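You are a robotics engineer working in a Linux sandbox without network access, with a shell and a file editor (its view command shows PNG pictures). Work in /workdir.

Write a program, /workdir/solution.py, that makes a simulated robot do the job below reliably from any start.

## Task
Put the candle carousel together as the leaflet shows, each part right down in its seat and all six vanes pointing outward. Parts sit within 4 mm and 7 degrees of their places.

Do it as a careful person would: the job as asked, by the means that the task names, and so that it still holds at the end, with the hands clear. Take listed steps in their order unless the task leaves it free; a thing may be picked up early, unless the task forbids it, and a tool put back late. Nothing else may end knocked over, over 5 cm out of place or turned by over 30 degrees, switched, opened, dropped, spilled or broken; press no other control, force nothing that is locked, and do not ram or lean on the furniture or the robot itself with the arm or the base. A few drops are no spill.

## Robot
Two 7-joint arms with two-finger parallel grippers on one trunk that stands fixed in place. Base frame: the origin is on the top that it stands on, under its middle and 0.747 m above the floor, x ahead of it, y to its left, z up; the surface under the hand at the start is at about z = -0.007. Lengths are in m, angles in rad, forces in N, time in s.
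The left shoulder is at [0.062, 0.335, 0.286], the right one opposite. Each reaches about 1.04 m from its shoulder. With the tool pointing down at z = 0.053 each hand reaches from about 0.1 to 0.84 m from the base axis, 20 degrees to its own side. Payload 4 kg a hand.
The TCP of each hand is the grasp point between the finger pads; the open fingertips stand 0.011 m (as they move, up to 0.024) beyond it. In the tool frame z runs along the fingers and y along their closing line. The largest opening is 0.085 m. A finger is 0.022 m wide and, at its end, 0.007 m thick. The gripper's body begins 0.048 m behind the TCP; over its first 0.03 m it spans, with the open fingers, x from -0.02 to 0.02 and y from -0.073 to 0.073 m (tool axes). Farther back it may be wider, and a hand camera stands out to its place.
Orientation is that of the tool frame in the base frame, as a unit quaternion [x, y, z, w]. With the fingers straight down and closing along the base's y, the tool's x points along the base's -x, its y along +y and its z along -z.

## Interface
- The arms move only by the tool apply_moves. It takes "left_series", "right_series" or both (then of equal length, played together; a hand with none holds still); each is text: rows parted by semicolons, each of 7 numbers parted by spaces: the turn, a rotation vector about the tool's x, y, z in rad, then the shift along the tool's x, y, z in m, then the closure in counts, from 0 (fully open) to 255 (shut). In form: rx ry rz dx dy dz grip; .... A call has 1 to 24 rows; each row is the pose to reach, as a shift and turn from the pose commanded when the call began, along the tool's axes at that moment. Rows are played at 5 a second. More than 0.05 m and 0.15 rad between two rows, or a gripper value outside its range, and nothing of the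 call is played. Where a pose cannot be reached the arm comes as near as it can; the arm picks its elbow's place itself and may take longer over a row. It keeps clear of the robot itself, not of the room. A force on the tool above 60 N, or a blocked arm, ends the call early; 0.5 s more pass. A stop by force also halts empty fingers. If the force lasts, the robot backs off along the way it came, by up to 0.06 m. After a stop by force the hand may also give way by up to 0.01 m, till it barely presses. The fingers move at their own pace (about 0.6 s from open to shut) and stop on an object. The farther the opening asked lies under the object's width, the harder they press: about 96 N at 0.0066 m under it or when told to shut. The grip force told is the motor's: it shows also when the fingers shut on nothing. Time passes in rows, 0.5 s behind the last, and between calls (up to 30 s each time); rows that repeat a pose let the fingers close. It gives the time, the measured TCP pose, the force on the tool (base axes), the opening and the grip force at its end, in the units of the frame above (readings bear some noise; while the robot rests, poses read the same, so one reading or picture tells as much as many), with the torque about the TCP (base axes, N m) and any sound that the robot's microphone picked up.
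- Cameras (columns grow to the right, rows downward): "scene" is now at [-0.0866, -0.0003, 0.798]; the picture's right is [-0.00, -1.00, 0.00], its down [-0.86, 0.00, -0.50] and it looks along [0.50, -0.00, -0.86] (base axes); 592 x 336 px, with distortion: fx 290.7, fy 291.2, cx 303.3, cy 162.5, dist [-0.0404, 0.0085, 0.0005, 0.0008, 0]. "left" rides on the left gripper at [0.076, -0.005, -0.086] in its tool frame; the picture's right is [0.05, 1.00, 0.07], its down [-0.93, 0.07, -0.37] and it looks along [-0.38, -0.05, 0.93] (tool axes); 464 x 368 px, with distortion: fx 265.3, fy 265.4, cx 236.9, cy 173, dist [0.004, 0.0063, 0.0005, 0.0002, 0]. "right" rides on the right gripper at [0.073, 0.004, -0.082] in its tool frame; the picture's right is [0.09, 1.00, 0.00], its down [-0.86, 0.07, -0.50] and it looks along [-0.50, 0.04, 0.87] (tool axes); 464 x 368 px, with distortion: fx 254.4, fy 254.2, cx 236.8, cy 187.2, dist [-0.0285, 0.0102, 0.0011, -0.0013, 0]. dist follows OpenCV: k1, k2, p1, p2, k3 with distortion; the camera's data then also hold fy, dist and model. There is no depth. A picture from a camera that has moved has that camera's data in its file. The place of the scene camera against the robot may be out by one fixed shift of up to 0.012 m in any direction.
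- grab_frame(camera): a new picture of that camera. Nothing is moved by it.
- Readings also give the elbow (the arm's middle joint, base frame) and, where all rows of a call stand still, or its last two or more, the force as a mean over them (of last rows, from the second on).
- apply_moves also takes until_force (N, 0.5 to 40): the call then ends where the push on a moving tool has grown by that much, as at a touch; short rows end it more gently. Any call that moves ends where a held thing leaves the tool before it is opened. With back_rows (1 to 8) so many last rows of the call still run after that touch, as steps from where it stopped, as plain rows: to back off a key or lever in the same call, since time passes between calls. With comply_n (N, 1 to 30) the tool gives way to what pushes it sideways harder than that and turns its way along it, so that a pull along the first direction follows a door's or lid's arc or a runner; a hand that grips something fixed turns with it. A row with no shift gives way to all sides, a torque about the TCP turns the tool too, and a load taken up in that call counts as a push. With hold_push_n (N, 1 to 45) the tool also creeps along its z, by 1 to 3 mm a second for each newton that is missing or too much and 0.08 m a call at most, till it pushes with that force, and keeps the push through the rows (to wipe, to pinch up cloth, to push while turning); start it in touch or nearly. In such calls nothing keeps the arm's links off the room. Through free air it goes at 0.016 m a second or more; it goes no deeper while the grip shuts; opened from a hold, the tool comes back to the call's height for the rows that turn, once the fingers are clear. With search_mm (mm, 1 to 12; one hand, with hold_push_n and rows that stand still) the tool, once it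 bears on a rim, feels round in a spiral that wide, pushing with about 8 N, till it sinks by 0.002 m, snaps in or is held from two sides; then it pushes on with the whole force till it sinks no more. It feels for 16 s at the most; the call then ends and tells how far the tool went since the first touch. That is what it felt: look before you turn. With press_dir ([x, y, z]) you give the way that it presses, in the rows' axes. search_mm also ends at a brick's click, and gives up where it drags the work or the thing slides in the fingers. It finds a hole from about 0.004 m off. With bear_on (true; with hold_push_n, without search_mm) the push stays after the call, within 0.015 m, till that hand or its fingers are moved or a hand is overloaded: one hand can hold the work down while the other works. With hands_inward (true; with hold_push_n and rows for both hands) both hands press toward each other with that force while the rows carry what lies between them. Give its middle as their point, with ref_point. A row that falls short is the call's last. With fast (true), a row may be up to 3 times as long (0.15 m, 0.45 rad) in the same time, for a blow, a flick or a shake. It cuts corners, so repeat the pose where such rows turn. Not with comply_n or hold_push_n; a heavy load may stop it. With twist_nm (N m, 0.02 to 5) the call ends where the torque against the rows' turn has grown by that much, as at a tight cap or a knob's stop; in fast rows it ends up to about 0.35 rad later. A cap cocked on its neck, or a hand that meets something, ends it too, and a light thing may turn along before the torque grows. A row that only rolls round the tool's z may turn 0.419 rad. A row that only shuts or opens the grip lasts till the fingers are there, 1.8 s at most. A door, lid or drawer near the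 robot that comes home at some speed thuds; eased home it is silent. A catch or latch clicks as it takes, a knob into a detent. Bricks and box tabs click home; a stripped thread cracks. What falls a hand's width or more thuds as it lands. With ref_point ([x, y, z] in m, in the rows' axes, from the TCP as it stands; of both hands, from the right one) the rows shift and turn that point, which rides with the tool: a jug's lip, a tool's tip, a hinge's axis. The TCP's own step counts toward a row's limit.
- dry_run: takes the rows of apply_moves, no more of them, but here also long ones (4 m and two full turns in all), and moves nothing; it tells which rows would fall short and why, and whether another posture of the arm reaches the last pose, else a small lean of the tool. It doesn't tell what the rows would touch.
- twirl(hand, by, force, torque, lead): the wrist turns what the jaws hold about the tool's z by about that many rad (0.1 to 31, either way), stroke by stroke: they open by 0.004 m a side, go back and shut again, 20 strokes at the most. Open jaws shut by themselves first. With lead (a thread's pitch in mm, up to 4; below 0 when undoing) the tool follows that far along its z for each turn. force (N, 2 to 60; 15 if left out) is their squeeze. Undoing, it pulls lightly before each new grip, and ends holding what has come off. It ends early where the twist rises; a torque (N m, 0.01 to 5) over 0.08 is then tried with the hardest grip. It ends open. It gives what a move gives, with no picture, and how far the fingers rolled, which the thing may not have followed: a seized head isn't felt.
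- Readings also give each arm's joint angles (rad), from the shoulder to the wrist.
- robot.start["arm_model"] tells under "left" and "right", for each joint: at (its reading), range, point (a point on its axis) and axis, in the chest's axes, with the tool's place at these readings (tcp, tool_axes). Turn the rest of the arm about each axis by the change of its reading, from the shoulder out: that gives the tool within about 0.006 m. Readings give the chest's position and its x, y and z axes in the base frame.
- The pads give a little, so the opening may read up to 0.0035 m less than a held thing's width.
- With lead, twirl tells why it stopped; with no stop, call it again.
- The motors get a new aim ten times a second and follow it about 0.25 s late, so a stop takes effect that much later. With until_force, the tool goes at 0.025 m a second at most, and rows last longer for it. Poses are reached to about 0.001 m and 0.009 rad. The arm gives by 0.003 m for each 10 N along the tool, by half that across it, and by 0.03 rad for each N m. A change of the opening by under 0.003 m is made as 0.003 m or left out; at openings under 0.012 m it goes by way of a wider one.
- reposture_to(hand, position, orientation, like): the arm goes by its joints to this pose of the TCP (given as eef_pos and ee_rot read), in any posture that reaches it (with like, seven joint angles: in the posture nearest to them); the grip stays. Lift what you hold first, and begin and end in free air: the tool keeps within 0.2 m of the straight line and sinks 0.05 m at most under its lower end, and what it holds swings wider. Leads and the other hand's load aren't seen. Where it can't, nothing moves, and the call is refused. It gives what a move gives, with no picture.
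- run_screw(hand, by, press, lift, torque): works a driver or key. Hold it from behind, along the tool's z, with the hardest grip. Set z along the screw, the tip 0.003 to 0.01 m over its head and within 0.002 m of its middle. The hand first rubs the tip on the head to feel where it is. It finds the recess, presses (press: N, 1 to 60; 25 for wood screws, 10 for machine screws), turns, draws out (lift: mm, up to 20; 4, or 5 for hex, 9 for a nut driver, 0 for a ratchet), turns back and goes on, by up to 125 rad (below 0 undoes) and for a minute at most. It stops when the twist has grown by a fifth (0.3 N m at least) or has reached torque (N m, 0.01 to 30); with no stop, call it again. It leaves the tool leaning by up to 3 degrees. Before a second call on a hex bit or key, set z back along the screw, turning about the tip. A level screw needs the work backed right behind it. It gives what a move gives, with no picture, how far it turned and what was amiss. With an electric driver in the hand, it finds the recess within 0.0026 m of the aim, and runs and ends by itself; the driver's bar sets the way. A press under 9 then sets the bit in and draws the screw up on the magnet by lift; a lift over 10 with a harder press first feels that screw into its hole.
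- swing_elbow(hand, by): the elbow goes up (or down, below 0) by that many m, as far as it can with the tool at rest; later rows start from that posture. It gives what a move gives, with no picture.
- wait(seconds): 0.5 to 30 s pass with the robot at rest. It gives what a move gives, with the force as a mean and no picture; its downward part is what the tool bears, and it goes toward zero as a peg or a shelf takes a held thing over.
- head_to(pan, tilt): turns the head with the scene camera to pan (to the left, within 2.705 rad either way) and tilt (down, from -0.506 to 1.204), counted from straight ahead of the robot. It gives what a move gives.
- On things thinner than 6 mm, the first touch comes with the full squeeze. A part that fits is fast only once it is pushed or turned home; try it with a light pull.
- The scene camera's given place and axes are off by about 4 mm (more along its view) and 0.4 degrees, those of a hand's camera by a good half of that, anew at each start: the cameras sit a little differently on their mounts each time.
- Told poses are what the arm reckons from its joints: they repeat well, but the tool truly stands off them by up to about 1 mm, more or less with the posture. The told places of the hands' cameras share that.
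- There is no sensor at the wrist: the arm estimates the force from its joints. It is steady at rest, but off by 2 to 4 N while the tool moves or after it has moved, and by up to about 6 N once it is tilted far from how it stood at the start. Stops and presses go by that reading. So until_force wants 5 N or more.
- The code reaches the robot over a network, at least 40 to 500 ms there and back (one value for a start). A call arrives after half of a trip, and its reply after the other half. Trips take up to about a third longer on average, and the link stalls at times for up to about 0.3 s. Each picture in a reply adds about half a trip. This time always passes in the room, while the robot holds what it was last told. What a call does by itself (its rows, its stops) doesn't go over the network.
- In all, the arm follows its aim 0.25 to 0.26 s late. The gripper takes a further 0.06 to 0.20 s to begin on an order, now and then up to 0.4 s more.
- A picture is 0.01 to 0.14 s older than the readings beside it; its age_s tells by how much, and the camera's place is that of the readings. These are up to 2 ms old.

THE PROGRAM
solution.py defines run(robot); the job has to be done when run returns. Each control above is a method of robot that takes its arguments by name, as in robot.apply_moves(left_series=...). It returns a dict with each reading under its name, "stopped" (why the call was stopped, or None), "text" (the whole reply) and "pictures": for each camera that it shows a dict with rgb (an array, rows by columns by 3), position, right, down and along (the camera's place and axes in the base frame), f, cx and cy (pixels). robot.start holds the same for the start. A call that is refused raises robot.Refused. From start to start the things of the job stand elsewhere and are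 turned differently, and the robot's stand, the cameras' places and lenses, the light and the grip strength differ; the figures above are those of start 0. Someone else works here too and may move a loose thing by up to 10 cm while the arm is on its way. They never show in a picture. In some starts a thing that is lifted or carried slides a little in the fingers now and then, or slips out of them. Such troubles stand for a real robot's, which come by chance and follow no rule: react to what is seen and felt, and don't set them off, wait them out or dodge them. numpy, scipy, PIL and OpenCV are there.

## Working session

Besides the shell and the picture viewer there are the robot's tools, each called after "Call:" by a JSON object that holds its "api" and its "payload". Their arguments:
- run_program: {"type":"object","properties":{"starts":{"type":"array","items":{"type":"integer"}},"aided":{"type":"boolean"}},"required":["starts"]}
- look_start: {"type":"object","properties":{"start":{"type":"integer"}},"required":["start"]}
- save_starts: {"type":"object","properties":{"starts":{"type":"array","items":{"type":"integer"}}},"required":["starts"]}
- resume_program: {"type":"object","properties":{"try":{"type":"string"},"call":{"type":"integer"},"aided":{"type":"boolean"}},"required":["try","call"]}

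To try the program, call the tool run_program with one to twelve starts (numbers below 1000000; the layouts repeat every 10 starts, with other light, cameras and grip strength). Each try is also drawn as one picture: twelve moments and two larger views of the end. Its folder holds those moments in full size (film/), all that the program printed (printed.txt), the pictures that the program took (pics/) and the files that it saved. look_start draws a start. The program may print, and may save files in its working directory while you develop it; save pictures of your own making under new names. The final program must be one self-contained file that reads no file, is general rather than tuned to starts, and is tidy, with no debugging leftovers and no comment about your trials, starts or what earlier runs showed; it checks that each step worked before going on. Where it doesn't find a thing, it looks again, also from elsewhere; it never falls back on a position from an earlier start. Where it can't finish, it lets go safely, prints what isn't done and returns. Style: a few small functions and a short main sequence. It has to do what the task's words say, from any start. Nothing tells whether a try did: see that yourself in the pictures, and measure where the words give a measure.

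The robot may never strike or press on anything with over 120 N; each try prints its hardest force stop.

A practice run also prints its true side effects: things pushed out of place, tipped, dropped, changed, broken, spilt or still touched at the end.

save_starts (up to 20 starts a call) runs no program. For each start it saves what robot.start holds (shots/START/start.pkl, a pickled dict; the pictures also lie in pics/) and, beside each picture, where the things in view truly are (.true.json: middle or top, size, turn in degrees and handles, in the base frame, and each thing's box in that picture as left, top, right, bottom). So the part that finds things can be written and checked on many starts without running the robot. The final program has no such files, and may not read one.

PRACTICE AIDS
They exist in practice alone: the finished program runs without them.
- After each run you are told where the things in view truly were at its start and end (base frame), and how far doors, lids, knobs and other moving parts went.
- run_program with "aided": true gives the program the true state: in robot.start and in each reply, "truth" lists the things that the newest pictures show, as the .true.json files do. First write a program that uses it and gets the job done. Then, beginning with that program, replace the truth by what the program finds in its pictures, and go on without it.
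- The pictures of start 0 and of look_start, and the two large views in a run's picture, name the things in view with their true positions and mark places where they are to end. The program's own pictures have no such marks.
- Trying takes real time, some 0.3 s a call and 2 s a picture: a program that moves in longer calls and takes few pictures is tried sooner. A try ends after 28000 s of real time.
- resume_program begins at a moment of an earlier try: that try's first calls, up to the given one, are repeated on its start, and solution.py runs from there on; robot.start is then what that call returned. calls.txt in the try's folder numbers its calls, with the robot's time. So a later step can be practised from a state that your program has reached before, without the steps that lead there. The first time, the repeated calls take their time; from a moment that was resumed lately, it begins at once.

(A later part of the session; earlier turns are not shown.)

```bash
cd /workdir && wc -l src/*.py && cat src/70_job.py
```

```text
  209 src/10_geom.py
  103 src/20_models.py
  203 src/30_vision.py
  143 src/40_search.py
  136 src/50_arm.py
  107 src/60_plan.py
  448 src/70_job.py
 1349 total
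# ---------------------------------------------------------------- what is where

STANDING, FREE = (3, 3, 0.7, 0, 0, 4), (3, 3, 1, 2, 2, 4)

# In the leaflet's order: what carries each part, its seats there (mm), and how far it slides down into them.
Seating = collections.namedtuple("Seating", "carrier seats stroke")
ON_PEGS = Seating("turntable", [pose((x, y, 7.6)) for x, y in PEGS], 9.6)
SEATINGS = {
    "turntable": Seating("base", [pose((0, 0, 20.2))], 20.8),
    "fir": ON_PEGS, "snowman": ON_PEGS,
    "candle": Seating("base", [pose((x, y, 19.2)) for x, y in CUPS], 12.2),
    "post": Seating("base", [pose((x, y, 17.5)) for x, y in SOCKETS], 13.5),
    "beam": Seating("base", [pose((0, 0, 130))], 42.5),
    "hub": Seating("beam", [yawed(a, (0, 0, 23.5)) for a in around(24)[:4]], 19),
    "vane": Seating("hub", [yawed(a) @ pose((19.18, 0, 24.8)) for a in around(6)], 15.5),
}


class Scene:
    """The model of the table: all things on it, and which seat each seated part has."""

    def __init__(self):
        self.things, self.seated, self.size, self.table = fixtures(), {}, 1.0, -0.007

    def named(self, name):
        return [b for b in self.things if b.name == name]

    def besides(self, body):
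        return [b for b in self.things if b is not body]

    def riders(self, body):
        return [b for b in self.seated if SEATINGS[b.name].carrier == body.name]

    def loose(self):
        return [b for b in self.things if b.name in SEATINGS and b not in self.seated]

    def undone(self):
        done = collections.Counter(b.name for b in self.seated)
        return [name for name in SEATINGS for _ in range(KINDS[name].count - done[name])]

    def free_seats(self, name):
        taken = [index for b, index in self.seated.items() if SEATINGS[b.name] is SEATINGS[name]]
        return [index for index in range(len(SEATINGS[name].seats)) if index not in taken]

    def seat_pose(self, name, index):
        seat = SEATINGS[name].seats[index]
        return self.named(SEATINGS[name].carrier)[0].T @ pose(seat[:3, 3] * MM * self.size, turn_of(seat))

    def shift(self, body, T):
        """Moves the model of a body, with all that is seated on it."""
        for part in self.riders(body):
            self.shift(part, T @ inv(body.T) @ part.T)
        body.T = T

    def measure(self, body, views, least=0.25):
        """Corrects the pose of the base or of a seated part; tells whether it is there."""
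        others, plain = self.besides(body), body.posed(body.T)
        jumped = nudged(plain, nearest(views, body), others)
        play = (2, 2, 0.5, 1, 1, 3) if body.name in ("hub", "vane") else STANDING
        supports = [fit(b, views, play, others, reaches=(4, 3, 3, 2, 2, 2)) - doubt for b, doubt in ((plain, 0), (jumped, 0.08))]
        dev_fit("seated" if least < 0.25 else "carrier", (plain, jumped)[np.argmax(supports)], body.T, views[-1], max(supports), supports[0])  # dev
        if max(supports) <= least:
            return False
        best = (plain, jumped)[np.argmax(supports)]
        if body.name == "turntable":
            best.T = spun(body.posed(unspun(best.T, body.T)), nearest(views, body), others)
            dev_fit("pegs", body.posed(best.T), body.T, views[-1], 0, 0)  # dev
        self.shift(body, best.T)
        return True

    def trace_hub(self, hub, view):
        """Finds how the hub has turned, and which of its holes have the vanes."""
        self.shift(hub, spun(hub, view, self.besides(hub)))
        if self.riders(hub):
            vanes = np.vstack([hub.local(b.world(b.shape.marks)) for b in self.riders(hub)])
            poses = hub.T @ spins(6)
            self.shift(hub, poses[share([tint(view, "pale")], moved(poses, vanes)).argmax()])

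    def trace_base(self, base, spots, views):
        """Finds the base again after it was moved, with all that is seated on it."""
        start, trials = base.T, []
        rough = next(guesses(base.posed(pose()), spots, [tint(v, "wood") for v in views], 1), start)
        for turn in np.radians(range(-80, 90, 20)):
            self.shift(base, yawed(yaw_of(start) + turn, rough[:3, 3]))
            trial = nudged(base, nearest(views, base), self.besides(base), stride=3)
            trials.append((fit(trial, views, STANDING, self.besides(base)), trial.T))
        print("trace", rough[:3, 3], np.round([t[0] for t in trials], 2))  # dev
        self.shift(base, max(trials, key=lambda t: t[0])[1])
        if not self.measure(base, views, least=0.3):
            self.shift(base, start)
            raise Trouble("the base is not found")

    def search_seats(self, name, views):
        """Looks for a part that has dropped into a seat; unless it is right down, it counts as loose."""
        parts = {i: Body(SHAPES[name], self.seat_pose(name, i), self.size, name) for i in self.free_seats(name)}
        support, index = max((fit(part, views, (2, 2, 6, 3, 3, 3), self.things), i) for i, part in parts.items())
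        print("seats", name, round(support, 2), index, (parts[index].T - self.seat_pose(name, index))[:3, 3] / MM)  # dev
        if support > 0.3:
            self.things.append(parts[index])
            if np.linalg.norm(parts[index].at - self.seat_pose(name, index)[:3, 3]) < 3 * MM:
                self.seated[parts[index]] = index

    def resemblance(self, body, view):
        return likeness(body, [tint(view, KINDS[body.name].colour, self.besides(body))])

    def measure_loose(self, part, views):
        before = part.T
        support = fit(part, views, FREE if part.name == "vane" else STANDING, self.things)
        like = self.resemblance(part, views[-1])
        dev_fit("approach", part, before, views[-1], support, like)  # dev
        least = max(0.5 - like, 0.35 * (part.name == "vane"))
        check(like > 0.05 and support > least, f"the {part.name} is not where it was seen")
        if KINDS[part.name].symmetry == 36:
            part.T = unspun(part.T, before)

    def missed_in(self, view):
        """The loose parts that the view should show and does not."""
        near = [b for b in self.loose() if np.linalg.norm((b.at - view.hand.at)[:2]) < 0.2]
        clear = [b for b in near if view.shows(b.world(b.shape.cloud(-1, 0)), self.besides(b)).mean() > 0.7]
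        return [b for b in clear if self.resemblance(b, view) < 0.05 and fit(b.posed(b.T), [view], STANDING) < 0.25]


# ---------------------------------------------------------------- the job

# The camera's places for a look over the table.
SURVEY = [(0.45, -0.42), (0.68, -0.4), (0.68, -0.17), (0.48, -0.18), (0.42, 0.06), (0.24, 0.14), (0.22, -0.1)]

# For each attempt at a part, how far the camera's places are shifted for another look.
RETRIES = [(0, 0), (0, 0)] + [(-0.05, 0.05), (0, -0.06), (-0.06, -0.03), (0, 0.06), (0, 0)] * 2

# Offsets (mm) at which a part that has landed on a rim is tried again; the first is along the camera's view.
PROBES = [(0, 0), (1.2, 0), (-1.2, 0), (2.4, 0), (-2.4, 0), (0, 1.2), (0, -1.2)]


class Job:
    """Takes the parts to their seats. `load` is the part in the hand, `in_hand` its pose in the tool frame."""

    def __init__(self, robot):
        self.arm, self.scene = Arm(robot), Scene()
        self.load, self.failed, self.wary = None, [], True

    def above_all(self, T):
        """The pose raised until the hand and its load pass over every part, and straightened as the wrist needs."""
        top = max([self.scene.table + 0.16] + [b.top for b in self.scene.seated])
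        points = hand_shape(0, camera=True).corners
        if self.load:
            points = np.vstack([points, moved(self.in_hand, self.load.shape.corners * self.load.size)])
        for leaned in (straightened(T, share) for share in np.linspace(0, 1, 11)):
            over = within_reach(raised(leaned, max(0, top + 0.035 - moved(leaned, points)[:, 2].min())))
            if joints(over[None])[0, 5] < 1.88:
                break
        return over

    def watch(self, stopped):
        self.feel_load()
        check(not stopped, "the hand met something on its way")

    def cross_to(self, goal):
        """Goes up and across until the hand is over a pose, or as near to that as it can."""
        arm = self.arm
        for go, T in ((arm.move, arm.aim), (functools.partial(arm.swing, lifted=self.above_all), goal)):
            if apart(self.above_all(T), arm.aim) > 0.01:
                self.watch(go(self.above_all(T)))

    def travel(self, goal):
        """Goes up, across and down to a pose."""
        self.cross_to(goal)
        check(apart(self.above_all(goal), self.arm.T) < 0.02, "the hand does not get over its goal")
        self.watch(self.arm.move(goal, step=0.012))
        check(apart(goal, self.arm.T) < 0.02, "the hand does not get down to its goal")

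    def feel_load(self, complaint="it slipped out of the fingers"):
        if self.load and self.arm.gap < 0.6 * self.hold.width * MM:
            self.load = None
            raise Trouble(complaint)

    def look(self):
        """A new view, which also tells how the load now sits in the hand."""
        self.feel_load()
        view = self.arm.look()
        if self.load:
            self.load.T = self.tracker.locate(view)
            self.in_hand, view.held = inv(view.hand.T) @ self.load.T, [self.load.posed(self.load.T)]
            dev_save("in hand", self.load)  # dev
        return view

    def look_around(self):
        """A new view, in which the parts nearby must still be in their places."""
        view = self.look()
        print(*[f"MISSED {b.name} p{DEV['n']}" for b in self.scene.missed_in(view)])  # dev
        check(self.load or not self.wary or not self.scene.missed_in(view), "a part has been moved")
        return view

    def look_down_at(self, goal):
        """A view from travelling height over the goal, with the fingers straight down."""
        self.cross_to(straightened(goal, 1))
        return self.look_around()

    def survey(self, offset):
        arm, views = self.arm, []
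        arm.move(within_reach(raised(self.above_all(arm.aim), 0.06)))
        if not self.load:
            arm.jaws(0.085)
        for x, y in np.add(SURVEY, offset):
            self.cross_to(arm.aimed((x, y, 0.48), (x, y, 0)))
            views.append(self.look())
        return views

    def calibrate(self, base):
        """Measures the parts' size, the table's height and the camera's mount on close views of the base."""
        views, trials = [], []
        for twist, pitch, height in ((-1.4, 0.5, 0.11), (-0.1, 0.1, 0.2), (1.1, -0.15, 0.15), (2.3, 0.5, 0.11)):
            self.travel(yawed(twist, base.at + UP * height) @ FINGERS_DOWN @ pose(turn=(0, pitch, 0)))
            views.append(self.look())
        for turn in around(6)[:3]:
            trial = base.posed(base.T @ yawed(turn))
            fit(trial, views, (9, 9, 3, 0, 0, 9), reaches=range(24, 8, -2))
            for _ in range(3):
                support = fit(trial, views, (9, 9, 9, 0, 0, 5), reaches=np.repeat((10, 8, 6, 4, 3, 2), 2), calibrate=True)
                trials.append((support, trial.posed(trial.T), self.arm.mount.copy()))
                self.arm.mount[:] = np.eye(4)
        support, base, mount = max(trials, key=lambda t: t[0])
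        print("calibrated", np.round([t[0] for t in trials], 2), round(base.size, 3), base.at / MM)  # dev
        check(support > 0.45, "the base is not where it was seen")
        self.scene.size, self.scene.table, self.arm.mount[:] = base.size, base.at[2], mount
        self.scene.things.append(base)

    def take_stock(self, offset):
        """Looks over the whole table and finds the base and all that is loose."""
        scene, views = self.scene, self.survey(offset)
        spots = table_spots(views, scene.table)
        if not scene.named("base"):
            found = find("base", scene.size, spots, views, fixtures())
            check(found, "the base is not found")
            self.calibrate(found[0])
            spots[:, 2] = scene.table
        elif not scene.measure(scene.named("base")[0], views, least=0.3):
            scene.trace_base(scene.named("base")[0], spots, views)
        for hub in set(scene.named("hub")) & set(scene.seated):
            if not scene.measure(hub, views, least=0.3):
                scene.trace_hub(hub, nearest(views, hub))
        scene.things = [b for b in scene.things if b in scene.seated or b is self.load or b.name in ("robot", "base")]
        if not self.load:
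            scene.search_seats(scene.undone()[0], views)
        for name, kind in KINDS.items():
            missing = kind.count - len(scene.named(name))
            if missing > 0:
                scene.things += find(name, 1.0 if name == "leaflet" else scene.size, spots, views, scene.things, missing)
        for hub in set(scene.named("hub")) - {self.load, *scene.seated}:
            hub.T = right_way_up(hub, views, scene.besides(hub))

    def choose(self, parts, holds, goals):
        """The best plan for any of the parts; one on its side goes first, as it needs most room at its seat."""
        plans = [best_plan(b, holds, goals, self.scene.besides(b), self.scene.table, self.failed) for b in parts]
        print("  plan", np.round([p.cost for p in plans], 1))  # dev
        return min((p for p in plans if p.part), key=lambda p: p.cost + 25 * abs(p.part.T[2, 2]), default=None)

    def reach_for(self, plan):
        """Brings the open fingers around the part, measuring it on the way."""
        arm, scene, part = self.arm, self.scene, plan.part
        goal = part.T @ plan.tool
        self.failed.append(goal)
        views = [self.look_down_at(goal)]
        scene.measure_loose(part, views)
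        arm.closure = int(255 * (1 - (plan.hold.width * part.size + 16) / 85.2))
        self.travel(pose(way_out(goal) * (part.top + 0.045 - goal[2, 3])) @ part.T @ plan.tool)
        scene.measure_loose(part, views + [self.look_around()])
        goal = part.T @ plan.tool
        check(not arm.move(goal, until_force=6), "the fingers met something on their way down")
        check(apart(goal, arm.T) < 2.5 * MM, "the hand does not reach it")

    def grip(self, plan):
        """Shuts the fingers, measures how the part sits in them, and lifts it."""
        arm, part, width = self.arm, plan.part, plan.hold.width * MM * plan.part.size
        arm.jaws(0)
        print("  gap", arm.gap, round(width, 4), plan.hold)  # dev
        if abs(arm.gap - width) > 3.5 * MM:
            arm.jaws(max(arm.gap, width) + 0.012)
            raise Trouble("the fingers did not get it")
        self.failed.pop()
        view = arm.look()
        side = view.hand.T[:3, 1]
        part.T = pose(side * (side @ (view.hand.T - part.T @ plan.tool)[:3, 3])) @ part.T
        before = part.T  # dev
        others = self.scene.besides(part)
        fit(part, [view], (0.7, 0.3, 0.4, 0.3, 0.3, 0.7), others, view.hand.T @ pose(UP * 0.01), reaches=(4, 3, 2, 2))
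        dev_fit("gripped", part, before, view, 0, 0, arm.T)  # dev
        self.load, self.in_hand, self.home = part, inv(view.hand.T) @ part.T, part.T
        self.tracker, self.hold = Tracker(part, view, others), plan.hold
        arm.move(raised(arm.aim, 0.025), step=0.008)

    def pick(self, name):
        """Takes up a part for one of its free seats or, if no grasp suits any, to lay it down anew."""
        scene, free = self.scene, self.scene.free_seats(name)
        parts = [b for b in scene.loose() if b.name == name]
        check(parts, "none is found")
        plan = self.choose(parts, HOLDS[name], [scene.seat_pose(name, i) for i in free])
        if not plan:
            return self.pick_to_lay_down(parts)
        self.reach_for(plan)
        self.grip(plan)
        self.seat, self.spin = free[plan.goal], plan.spin

    def pick_to_lay_down(self, parts):
        """Takes up a part to lay it on a better face in a free spot or, failing that, where that can be done next."""
        part, spot = parts[0], free_spot(self.survey((0, 0)), self.scene.table, self.scene.things)
        holds = HOLDS[part.name] + ROUGH_HOLDS.get(part.name, [])
        homes = layings(part, spot, LAYINGS.get(part.name, [-UP]))
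        plan = self.choose(parts, holds, homes)
        if not plan:
            others, table = self.scene.besides(part), self.scene.table
            homes = [T for T in layings(part, spot, [(1, 0, 0) if part.name == "hub" else -part.T[2, :3]])
                     if best_plan(part.posed(T), holds, homes, others, table, []).cost < 25]
            plan = homes and self.choose([part], holds, homes)
        check(plan, "there is no room to take it")
        self.reach_for(plan)
        self.grip(plan)
        self.seat, self.home = None, homes[plan.goal] @ plan.spin

    def carrying(self, T, height=0.0):
        """The tool pose that holds the load at some height over a pose."""
        return raised(T, height) @ inv(self.in_hand)

    def push(self, seat):
        """Lowers the load gently, and firmly on the last bit; tells how far above the seat it stops."""
        heights = np.arange((self.arm.aim @ self.in_hand - seat)[2, 3], 3 * MM, -MM)
        self.arm.follow([self.carrying(seat, height) for height in (*heights, -7 * MM)], until_force=7)
        self.feel_load()
        return (self.arm.T @ self.in_hand - seat)[2, 3]

    def sink(self, seat):
        """Lowers the load into a seat, feeling around wherever it lands on a rim; tells if it got there."""
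        arm, level, turn = self.arm, np.inf, 0
        while turn < len(PROBES):
            aim = pose(moved(yawed(yaw_of(arm.aim)), np.r_[PROBES[turn], 0] * MM)) @ seat
            if turn:
                arm.follow([raised(arm.aim, 3 * MM), self.carrying(aim, level + 3 * MM)])
            short = self.push(aim)
            print("  PUSH", self.load.name, turn, ((arm.T @ self.in_hand - seat)[:3, 3] / MM).round(1))  # dev
            if short < 3 * MM:
                return short > -4.5 * MM
            if short < level - 2 * MM:
                seat, level, turn = aim, short, 0
            turn += 1
        return level < 5 * MM

    def let_go(self):
        arm, self.load = self.arm, None
        arm.jaws(arm.gap + self.hold.slack * MM)
        arm.move(pose(way_out(arm.aim) * 0.03) @ arm.aim, step=0.01)
        arm.move(self.above_all(arm.aim))
        arm.jaws(0.085)

    def set_down(self):
        self.travel(self.carrying(self.home, 0.035))
        self.arm.move(self.carrying(self.home), until_force=7)
        self.let_go()

    def put_back(self):
        """Sets the load down, so that another grasp is tried next."""
        if self.seat is not None:
            self.failed.append(self.carrying(self.target()))
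        self.set_down()

    def target(self):
        return self.scene.seat_pose(self.load.name, self.seat) @ self.spin

    def line_up(self, carrier, height):
        """Measures the load and what will carry it in one view, and holds the load over its seat."""
        for _ in range(4):
            self.scene.measure(carrier, [self.look()])
            before = self.arm.aim
            self.arm.move(self.carrying(self.target(), height), until_force=7)
            if apart(before, self.arm.aim) < 1.5 * MM:
                return

    def place(self):
        if self.seat is None:
            self.set_down()
            raise Trouble("it had to be laid down anew")
        scene, seating = self.scene, SEATINGS[self.load.name]
        stroke = seating.stroke * MM * scene.size
        view = self.look_down_at(self.carrying(self.target()))
        for name in dict.fromkeys(["base", seating.carrier]):
            check(scene.measure(scene.named(name)[0], [view]), f"the {name} is not where it was seen")
        self.travel(self.carrying(self.target(), stroke + 0.03))
        for _ in range(3):
            self.line_up(scene.named(seating.carrier)[0], stroke + 0.006)
            if self.sink(self.target()):
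                self.load.T, scene.seated[self.load] = self.target(), self.seat
                return self.let_go()
            self.arm.move(raised(self.arm.aim, stroke + 0.02), step=0.008)
        self.put_back()
        raise Trouble("it does not go down into its seat")

    def confirm(self, part):
        """Looks whether the part has stayed in its seat, if need be from other sides."""
        for twist in (yaw_of(self.arm.aim), 0, -1.3, 1.3):
            view = self.look_down_at(yawed(twist, self.arm.aim[:3, 3]) @ FINGERS_DOWN)
            if self.scene.measure(part, [view], least=0.2):
                return
        del self.scene.seated[part]
        self.load = part
        self.arm.jaws(0)
        self.feel_load("it did not stay in its seat")
        raise Trouble("it clung to a finger")

    def mount(self, name):
        """Seats one part; after any trouble it looks over the table anew and tries again."""
        count = len(self.scene.seated)
        for attempt, offset in enumerate(RETRIES):
            print("==", name, self.arm.reply["clock"])  # dev
            try:
                self.wary = not attempt
                if self.load and attempt % 3 == 2:
                    self.put_back()
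                if attempt or not self.scene.named("base"):
                    self.take_stock(offset)
                if len(self.scene.seated) > count:
                    return
                if not self.load:
                    self.pick(name)
                part = self.load
                self.place()
                self.wary = False
                return self.confirm(part)
            except (Trouble, ValueError, self.arm.robot.Refused) as trouble:
                print(f"{name}: {trouble}")
        raise Trouble(f"the {name} could not be seated")

    def withdraw(self):
        """Sets down what the hand still holds and takes it clear."""
        if self.load:
            with contextlib.suppress(Trouble):
                self.set_down()
        self.arm.move(within_reach(raised(self.above_all(self.arm.aim), 0.08)))
        self.arm.look()  # dev


def run(robot):
    park_left_hand(robot)
    job = Job(robot)
    try:
        for name in job.scene.undone():
            job.mount(name)
    except Trouble as trouble:
        print(f"Stopped: {trouble}. Not in place: {', '.join(job.scene.undone())}.")
    job.withdraw()
```

```bash
cd /workdir && cat src/60_plan.py src/50_arm.py
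```

```text
# ---------------------------------------------------------------- choosing a grasp

# Where the pads take each part (mm), its width there, how far the fingertips reach past that point, how far
# they open to let go, and how the hand is turned about the part's z and then about its x (degrees).
Hold = collections.namedtuple("Hold", "point width reach slack yaw roll", defaults=(8, 0, 0))


def sideways(z, width, reach, slack):
    return [Hold((0, 0, z), width, reach, slack, yaw, 90) for yaw in (90, -90)]


HOLDS = {
    "turntable": [Hold((0, 0, 112), 11.5, 16, 28), Hold((0, 0, 60), 11.5, 14, 28), *sideways(75, 11.5, 4, 28)],
    "fir": [Hold((0, 0, 12), 26.5, 6), Hold((0, 0, 12), 26.5, 3.5), *sideways(17, 26.5, 8, 8)],
    "snowman": [Hold((0, 0, 12), 24.6, 6), Hold((0, 0, 12), 24.6, 3.5), *sideways(17, 24.6, 8, 8)],
    "candle": [Hold((0, 0, 42), 12.8, 16, 16), *sideways(44, 12.8, 4, 16)],
    "post": [Hold((0, 0, 90), 17, 18, 16), *sideways(72, 16, 6, 16)],
    "beam": [Hold((x, 0, 5.5), 25, 3.5, 20) for x in (0, -30, 30, -55, 55)],
    "hub": [Hold((0, 0, 14), 55.6, 9, 28, 90)],
    "vane": [Hold((x, 0, 5.6), width, 3.6, 8, yaw, roll) for yaw in (0, 180)
             for x, width, roll in ((13, 9.6, 0), (24, 11.3, 90), (24, 11.3, -90))],
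}
# Holds that are good for carrying a part but not for seating it.
ROUGH_HOLDS = {
    "beam": [Hold((0, 0, 5.5), 11.1, -3, roll=roll) for roll in (90, -90)],
    "hub": [Hold((0, 0, 12.4), width, 5, yaw=yaw, roll=roll) for roll in (0, 180) for width, yaw in ((64.2, 0), (55.6, 90))],
    "vane": [Hold((0, 0, -7), 7.7, 5, yaw=yaw, roll=180) for yaw in (90, -90)]
    + [Hold((16, 0, 5.6), 12.4, 3.6, roll=roll) for roll in np.degrees(around(16))]
    + [Hold((62, 0, 5.6), 2.4, 0, 12, roll=115)],
}
# What may point down when a part is let go, so that it settles the right way up or at least on its side.
LAYINGS = {
    "beam": [-UP, (0, 0.7, -0.7), (0, 0.8, -0.6)],
    "hub": [-UP, (0.4, 0, -0.9), (0.7, 0, -0.7)],
    "vane": [(0.1, 0.35, -0.93), (0.05, 0.65, -0.76), (-0.1, 1, 0), (0, 1, 0.15), (0.1, 1, 0.3)],
}
TOO_COSTLY = 40
Plan = collections.namedtuple("Plan", "cost part tool hold goal spin", defaults=[TOO_COSTLY] + [None] * 5)


class Room:
    """A map of the heights around a place, for judging how near the hand comes to things."""

    def __init__(self, centre, bodies, table):
        self.centre, self.tall = centre, [b for b in bodies if b.name in ("robot", "leaflet")]
        tops = [np.full((800, 800), table + 2.2 * MM, np.float32)]
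        solids = [b.world(s) for b in bodies for s in b.shape.solids if b not in self.tall]
        for corners in sorted(solids, key=lambda c: c[:, 2].max()):
            cv2.fillConvexPoly(tops[0], cv2.convexHull(self.cells(corners)), corners[:, 2].max())
        for grow in (2, 2, 4, 6, 10):
            tops.append(cv2.dilate(tops[-1], cv2.getStructuringElement(cv2.MORPH_ELLIPSE, (2 * grow + 1,) * 2)))
        self.tops = np.dstack(tops)

    def cells(self, points):
        return np.int32((points[:, :2] - self.centre[:2]) / MM + 400.5)

    def crowding(self, hand, T, forearm):
        points, few = (np.vstack([moved(T, hand.skin(spacing)), forearm]) for spacing in (6 * MM, 0.04))
        (x, y), z = self.cells(points).clip(0, 799).T, points[:, 2]
        headroom = np.minimum(0.2 * (z - z.min()) - 1.5 * MM, 8 * MM)
        gaps = np.array([body.distance(few).min() for body in self.tall])
        return (((z - headroom)[:, None] < self.tops[y, x]).any(0) @ [50, 3, 1.5, 0.8, 0.3, 0.1]
                + sum(8 * np.maximum(1 - gaps / 0.05, 0) ** 2 + 50 * (gaps < 0)))

    def costs(self, gap_mm, poses, failed):
        """For each tool pose, how awkward it is to come down to it; poses like the failed ones cost more."""
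        tilt = np.arccos(-poses[:, 2, 2].clip(-1, 1))
        cost = tilt + 2 * np.clip(tilt - 0.8, 0, 0.5)
        cost += strain(poses) + 0.2 * (strain(raised(poses, 0.06)) + strain(within_reach(raised(poses, 0.18))))
        for T in failed:
            cost += 5 * np.exp(-(((poses - T) * [1, 1, 1, 20]) ** 2).sum((1, 2)))
        hand, forearms = hand_shape(round(gap_mm), camera=True), forearm_points(poses)
        for k in np.flatnonzero(cost < TOO_COSTLY):
            cost[k] += self.crowding(hand, poses[k], forearms[k])
        return cost


def grasps_on(part, holds):
    """Tool poses in the part's frame that hold it; earlier holds cost less."""
    for pitch, (rank, hold) in itertools.product(sorted(np.radians(range(-60, 61, 10)), key=abs), enumerate(holds)):
        floor = hold.width / 2 if hold.roll % 180 else abs(hold.point[2])
        lift = max(0, hold.reach * np.cos(pitch) + 11.5 * abs(np.sin(pitch)) + 2 - floor)
        tool = (pose(np.multiply(hold.point, MM * part.size), np.radians((hold.roll, 0, 0)))
                @ yawed(np.radians(180 + hold.yaw), UP * lift * MM) @ FINGERS_DOWN @ pose(turn=(0, pitch, 0))
                @ pose(UP * (hold.reach * MM - fingertip(hold.width * MM))))
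        if min(Body(hand_shape(round(hold.width + 3), camera=True), tool).distance(part.shape.marks[::5] * part.size)) > 0:
            yield min(1.5 * rank, 4), tool, hold


def best_plan(part, holds, goals, bodies, table, failed):
    """The roomiest way to take a part from where it lies to one of the goal poses."""
    turns = spins(KINDS[part.name].symmetry)
    ends, best = np.vstack([goal @ turns for goal in goals]), Plan()
    here, there = Room(part.at, bodies, table), Room(goals[0][:3, 3], bodies, table)
    for cost, tool, hold in grasps_on(part, holds):
        taking = cost + here.costs(hold.width + 16, part.T @ turns @ tool, failed)
        if taking.min() < best.cost:
            total = taking.min() + there.costs(hold.width + hold.slack, ends @ tool, failed) + 8 * (1 - ends[:, 2, 2])
            first, (goal, last) = turns[taking.argmin()], divmod(total.argmin(), len(turns))
            if total.min() < best.cost:
                best = Plan(total.min(), part, first @ tool, hold, goal, turns[last] @ inv(first))
    return best


def layings(part, spot, downs):
    """Poses of a part just over a spot on the table, with one of its directions pointing down."""
    return np.vstack([placings([spot + UP * 2 * MM], around(12)) @ resting(part.name, part.size, down) for down in downs])
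# ---------------------------------------------------------------- the arm

SHOULDER = np.array([0.06, -0.33, 0.286])
UPPER_ARM, FOREARM, WRIST_TO_TCP = 0.421, 0.314, 0.31
FINGERS_DOWN = pose(turn=(np.pi, 0, 0))


def wrist_of(poses):
    return poses[..., :3, 3] - WRIST_TO_TCP * poses[..., :3, 2] - SHOULDER


def within_reach(poses):
    """The poses, drawn in on their level as far as the arm needs it."""
    wrist, poses = wrist_of(poses), poses.copy()
    level, most = wrist * [1, 1, 0], np.sqrt(np.maximum(0.71 ** 2 - wrist[..., 2:] ** 2, 0.04))
    poses[..., :3, 3] -= unit(level) * np.maximum(np.linalg.norm(level, axis=-1, keepdims=True) - most, 0)
    return poses


def straightened(T, share):
    """The tool pose with its fingers turned by a share of the way to pointing straight down."""
    return pose(T[:3, 3], share * turn_of(aligning(T[:3, 2], -UP))) @ pose(turn=turn_of(T))


def joints(poses):
    """For each tool pose, the joint angles that reach it with the elbow up."""
    wrist = wrist_of(poses)
    span, bearing = np.linalg.norm(wrist, axis=1), np.arctan2(wrist[:, 1], wrist[:, 0])
    elbow = np.arccos(np.clip((span ** 2 - UPPER_ARM ** 2 - FOREARM ** 2) / (2 * UPPER_ARM * FOREARM), -1, 1))
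    shoulder = np.arccos(wrist[:, 2] / span) - np.arctan2(np.sin(elbow), UPPER_ARM / FOREARM + np.cos(elbow))
    tool = Rotation.from_euler("ZY", np.c_[bearing, shoulder + elbow]).inv().as_matrix() @ poses[:, :3, :3]
    roll = np.arctan(tool[:, 1, 2] / (tool[:, 0, 2] + 1e-9))
    tool = Rotation.from_rotvec(-roll[:, None] * UP).as_matrix() @ tool
    bend, twist = np.arctan2(tool[:, 0, 2], tool[:, 2, 2]), np.arctan2(tool[:, 1, 0], -tool[:, 1, 1])
    return np.c_[bearing, shoulder, 0 * roll, elbow, -roll, bend, twist]


def tool_pose(angles):
    """The tool pose at these joint angles."""
    (bearing, shoulder, _, elbow, roll, bend, twist), T = angles, pose(SHOULDER)
    for turn, lean, length in ((bearing, shoulder, UPPER_ARM), (0, elbow, FOREARM), (-roll, bend, WRIST_TO_TCP)):
        T = T @ yawed(turn) @ pose(turn=(0, lean, 0)) @ pose(UP * length)
    return T @ yawed(np.pi - twist)


def strain(poses):
    """For each tool pose, a cost that grows steeply near the limits of the arm."""
    span, (bend, twist) = np.linalg.norm(wrist_of(poses), axis=1), abs(joints(poses)[:, 5:]).T
    excess = [(span - 0.7) / 0.012, (0.3 - span) / 0.02, (bend - 1.85) / 0.12, (twist - 2.8) / 0.2, twist / 8]
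    return (np.maximum(excess, 0) ** 2).sum(0) + 200 * ((span > 0.732) | (span < 0.25) | (bend > 2.03))


def forearm_points(poses):
    """For each tool pose, points on the lower half of the forearm."""
    bearing, shoulder, _, elbow = joints(poses).T[:4]
    turns = Rotation.from_euler("ZY", np.c_[bearing, shoulder + elbow]).as_matrix()
    points = lathe(*[(z, 50) for z in range(-160, 41, 20)], sides=12) * MM
    return points @ turns.transpose(0, 2, 1) + (wrist_of(poses) + SHOULDER)[:, None]


class Arm:
    """The right arm. `aim` is the pose commanded last, `T` the measured one."""

    def __init__(self, robot):
        self.robot, self.reply, self.closure, self.mount = robot, robot.start, 0, np.eye(4)
        self.aim = self.T
        self.camera = inv(self.T) @ camera_pose(robot.start["pictures"]["right"])

    @property
    def T(self):
        return pose(self.reply["right_eef_pos"], Rotation.from_quat(self.reply["right_ee_rot"]).as_rotvec())

    @property
    def gap(self):
        return self.reply["right_finger_gap"]

    def look(self):
        picture = self.robot.grab_frame(camera="right")["pictures"]["right"]
        dev_picture(self, picture)  # dev
        return View(picture, self.mount, Body(hand_shape(round(self.gap / MM)), camera_pose(picture) @ inv(self.camera)))

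    def follow(self, path, **options):
        """Plays poses as rows; gives the reason if the robot stopped on the way."""
        for first in range(0, len(path), 22):
            rows = [inv(self.aim) @ T for T in path[first:first + 22]]
            series = ";".join(" ".join(f"{v:.5f}" for v in (*turn_of(r), *r[:3, 3])) + f" {self.closure}" for r in rows)
            self.reply = self.robot.apply_moves(right_series=series, **options)
            self.aim = self.aim @ rows[-1]
            dev_move(self, options)  # dev
            if self.reply["stopped"] or "out of reach" in self.reply["text"] or apart(self.aim, self.T) > 5 * MM:
                self.aim = self.T
                return self.reply["stopped"]

    def move(self, goal, step=0.04, **options):
        way = inv(self.aim) @ goal
        count = 1 + int(max(np.linalg.norm(way[:3, 3]) / step, np.linalg.norm(turn_of(way)) / 0.14))
        shares = np.arange(1, count + 1) / count
        return self.follow([self.aim @ pose(way[:3, 3] * k, turn_of(way) * k) for k in shares], **options)

    def swing(self, goal, lifted, splits=3):
        """Goes by the joints into the posture with the elbow up, in stages if it would dip or is refused.

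        `lifted` raises a pose to a safe height.
        """
        angles = np.linspace(*joints(np.array([self.aim, goal])).clip(-3, 3), 5)
        way = [tool_pose(a) for a in angles[1:-1]]
        if all((lifted(T) - T)[2, 3] < 0.012 for T in way):
            with contextlib.suppress(self.robot.Refused):
                self.reply = self.robot.reposture_to(hand="right", position=goal[:3, 3].tolist(), like=angles[-1].tolist(),
                                                     orientation=Rotation.from_matrix(goal[:3, :3]).as_quat().tolist())
                self.aim = self.T if self.reply["stopped"] else goal
                dev_move(self, "swing")  # dev
                return self.reply["stopped"]
            print("REFUSED", splits, joints(goal[None]))  # dev
        if not splits:
            return self.move(goal)
        halfway = lifted(raised(way[1], max(self.aim[2, 3], goal[2, 3]) + 0.02 - way[1][2, 3]))
        return self.swing(halfway, lifted, splits - 1) or self.swing(goal, lifted, splits - 1)

    def jaws(self, gap):
        self.closure = int(np.clip(255 * (1 - gap / 0.0852), 0, 255))
        self.follow([self.aim])

    def aimed(self, eye, target):
        """The tool pose from which the camera looks at a target, with the picture's top outward."""
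        along = unit(np.subtract(target, eye))
        right = unit(np.cross(along, (eye - SHOULDER) * [1, 1, 0]))
        camera = pose(eye)
        camera[:3, :3] = np.c_[right, np.cross(along, right), along]
        return camera @ inv(self.camera)


def park_left_hand(robot):
    start = Rotation.from_quat(robot.start["left_ee_rot"])
    x, y, z = start.inv().apply(np.subtract((0.35, 0.55, 0.35), robot.start["left_eef_pos"]))
    robot.apply_moves(left_series=";".join(f"0 0 0 {x * k:.4f} {y * k:.4f} {z * k:.4f} 0" for k in np.linspace(0, 1, 20)))
```

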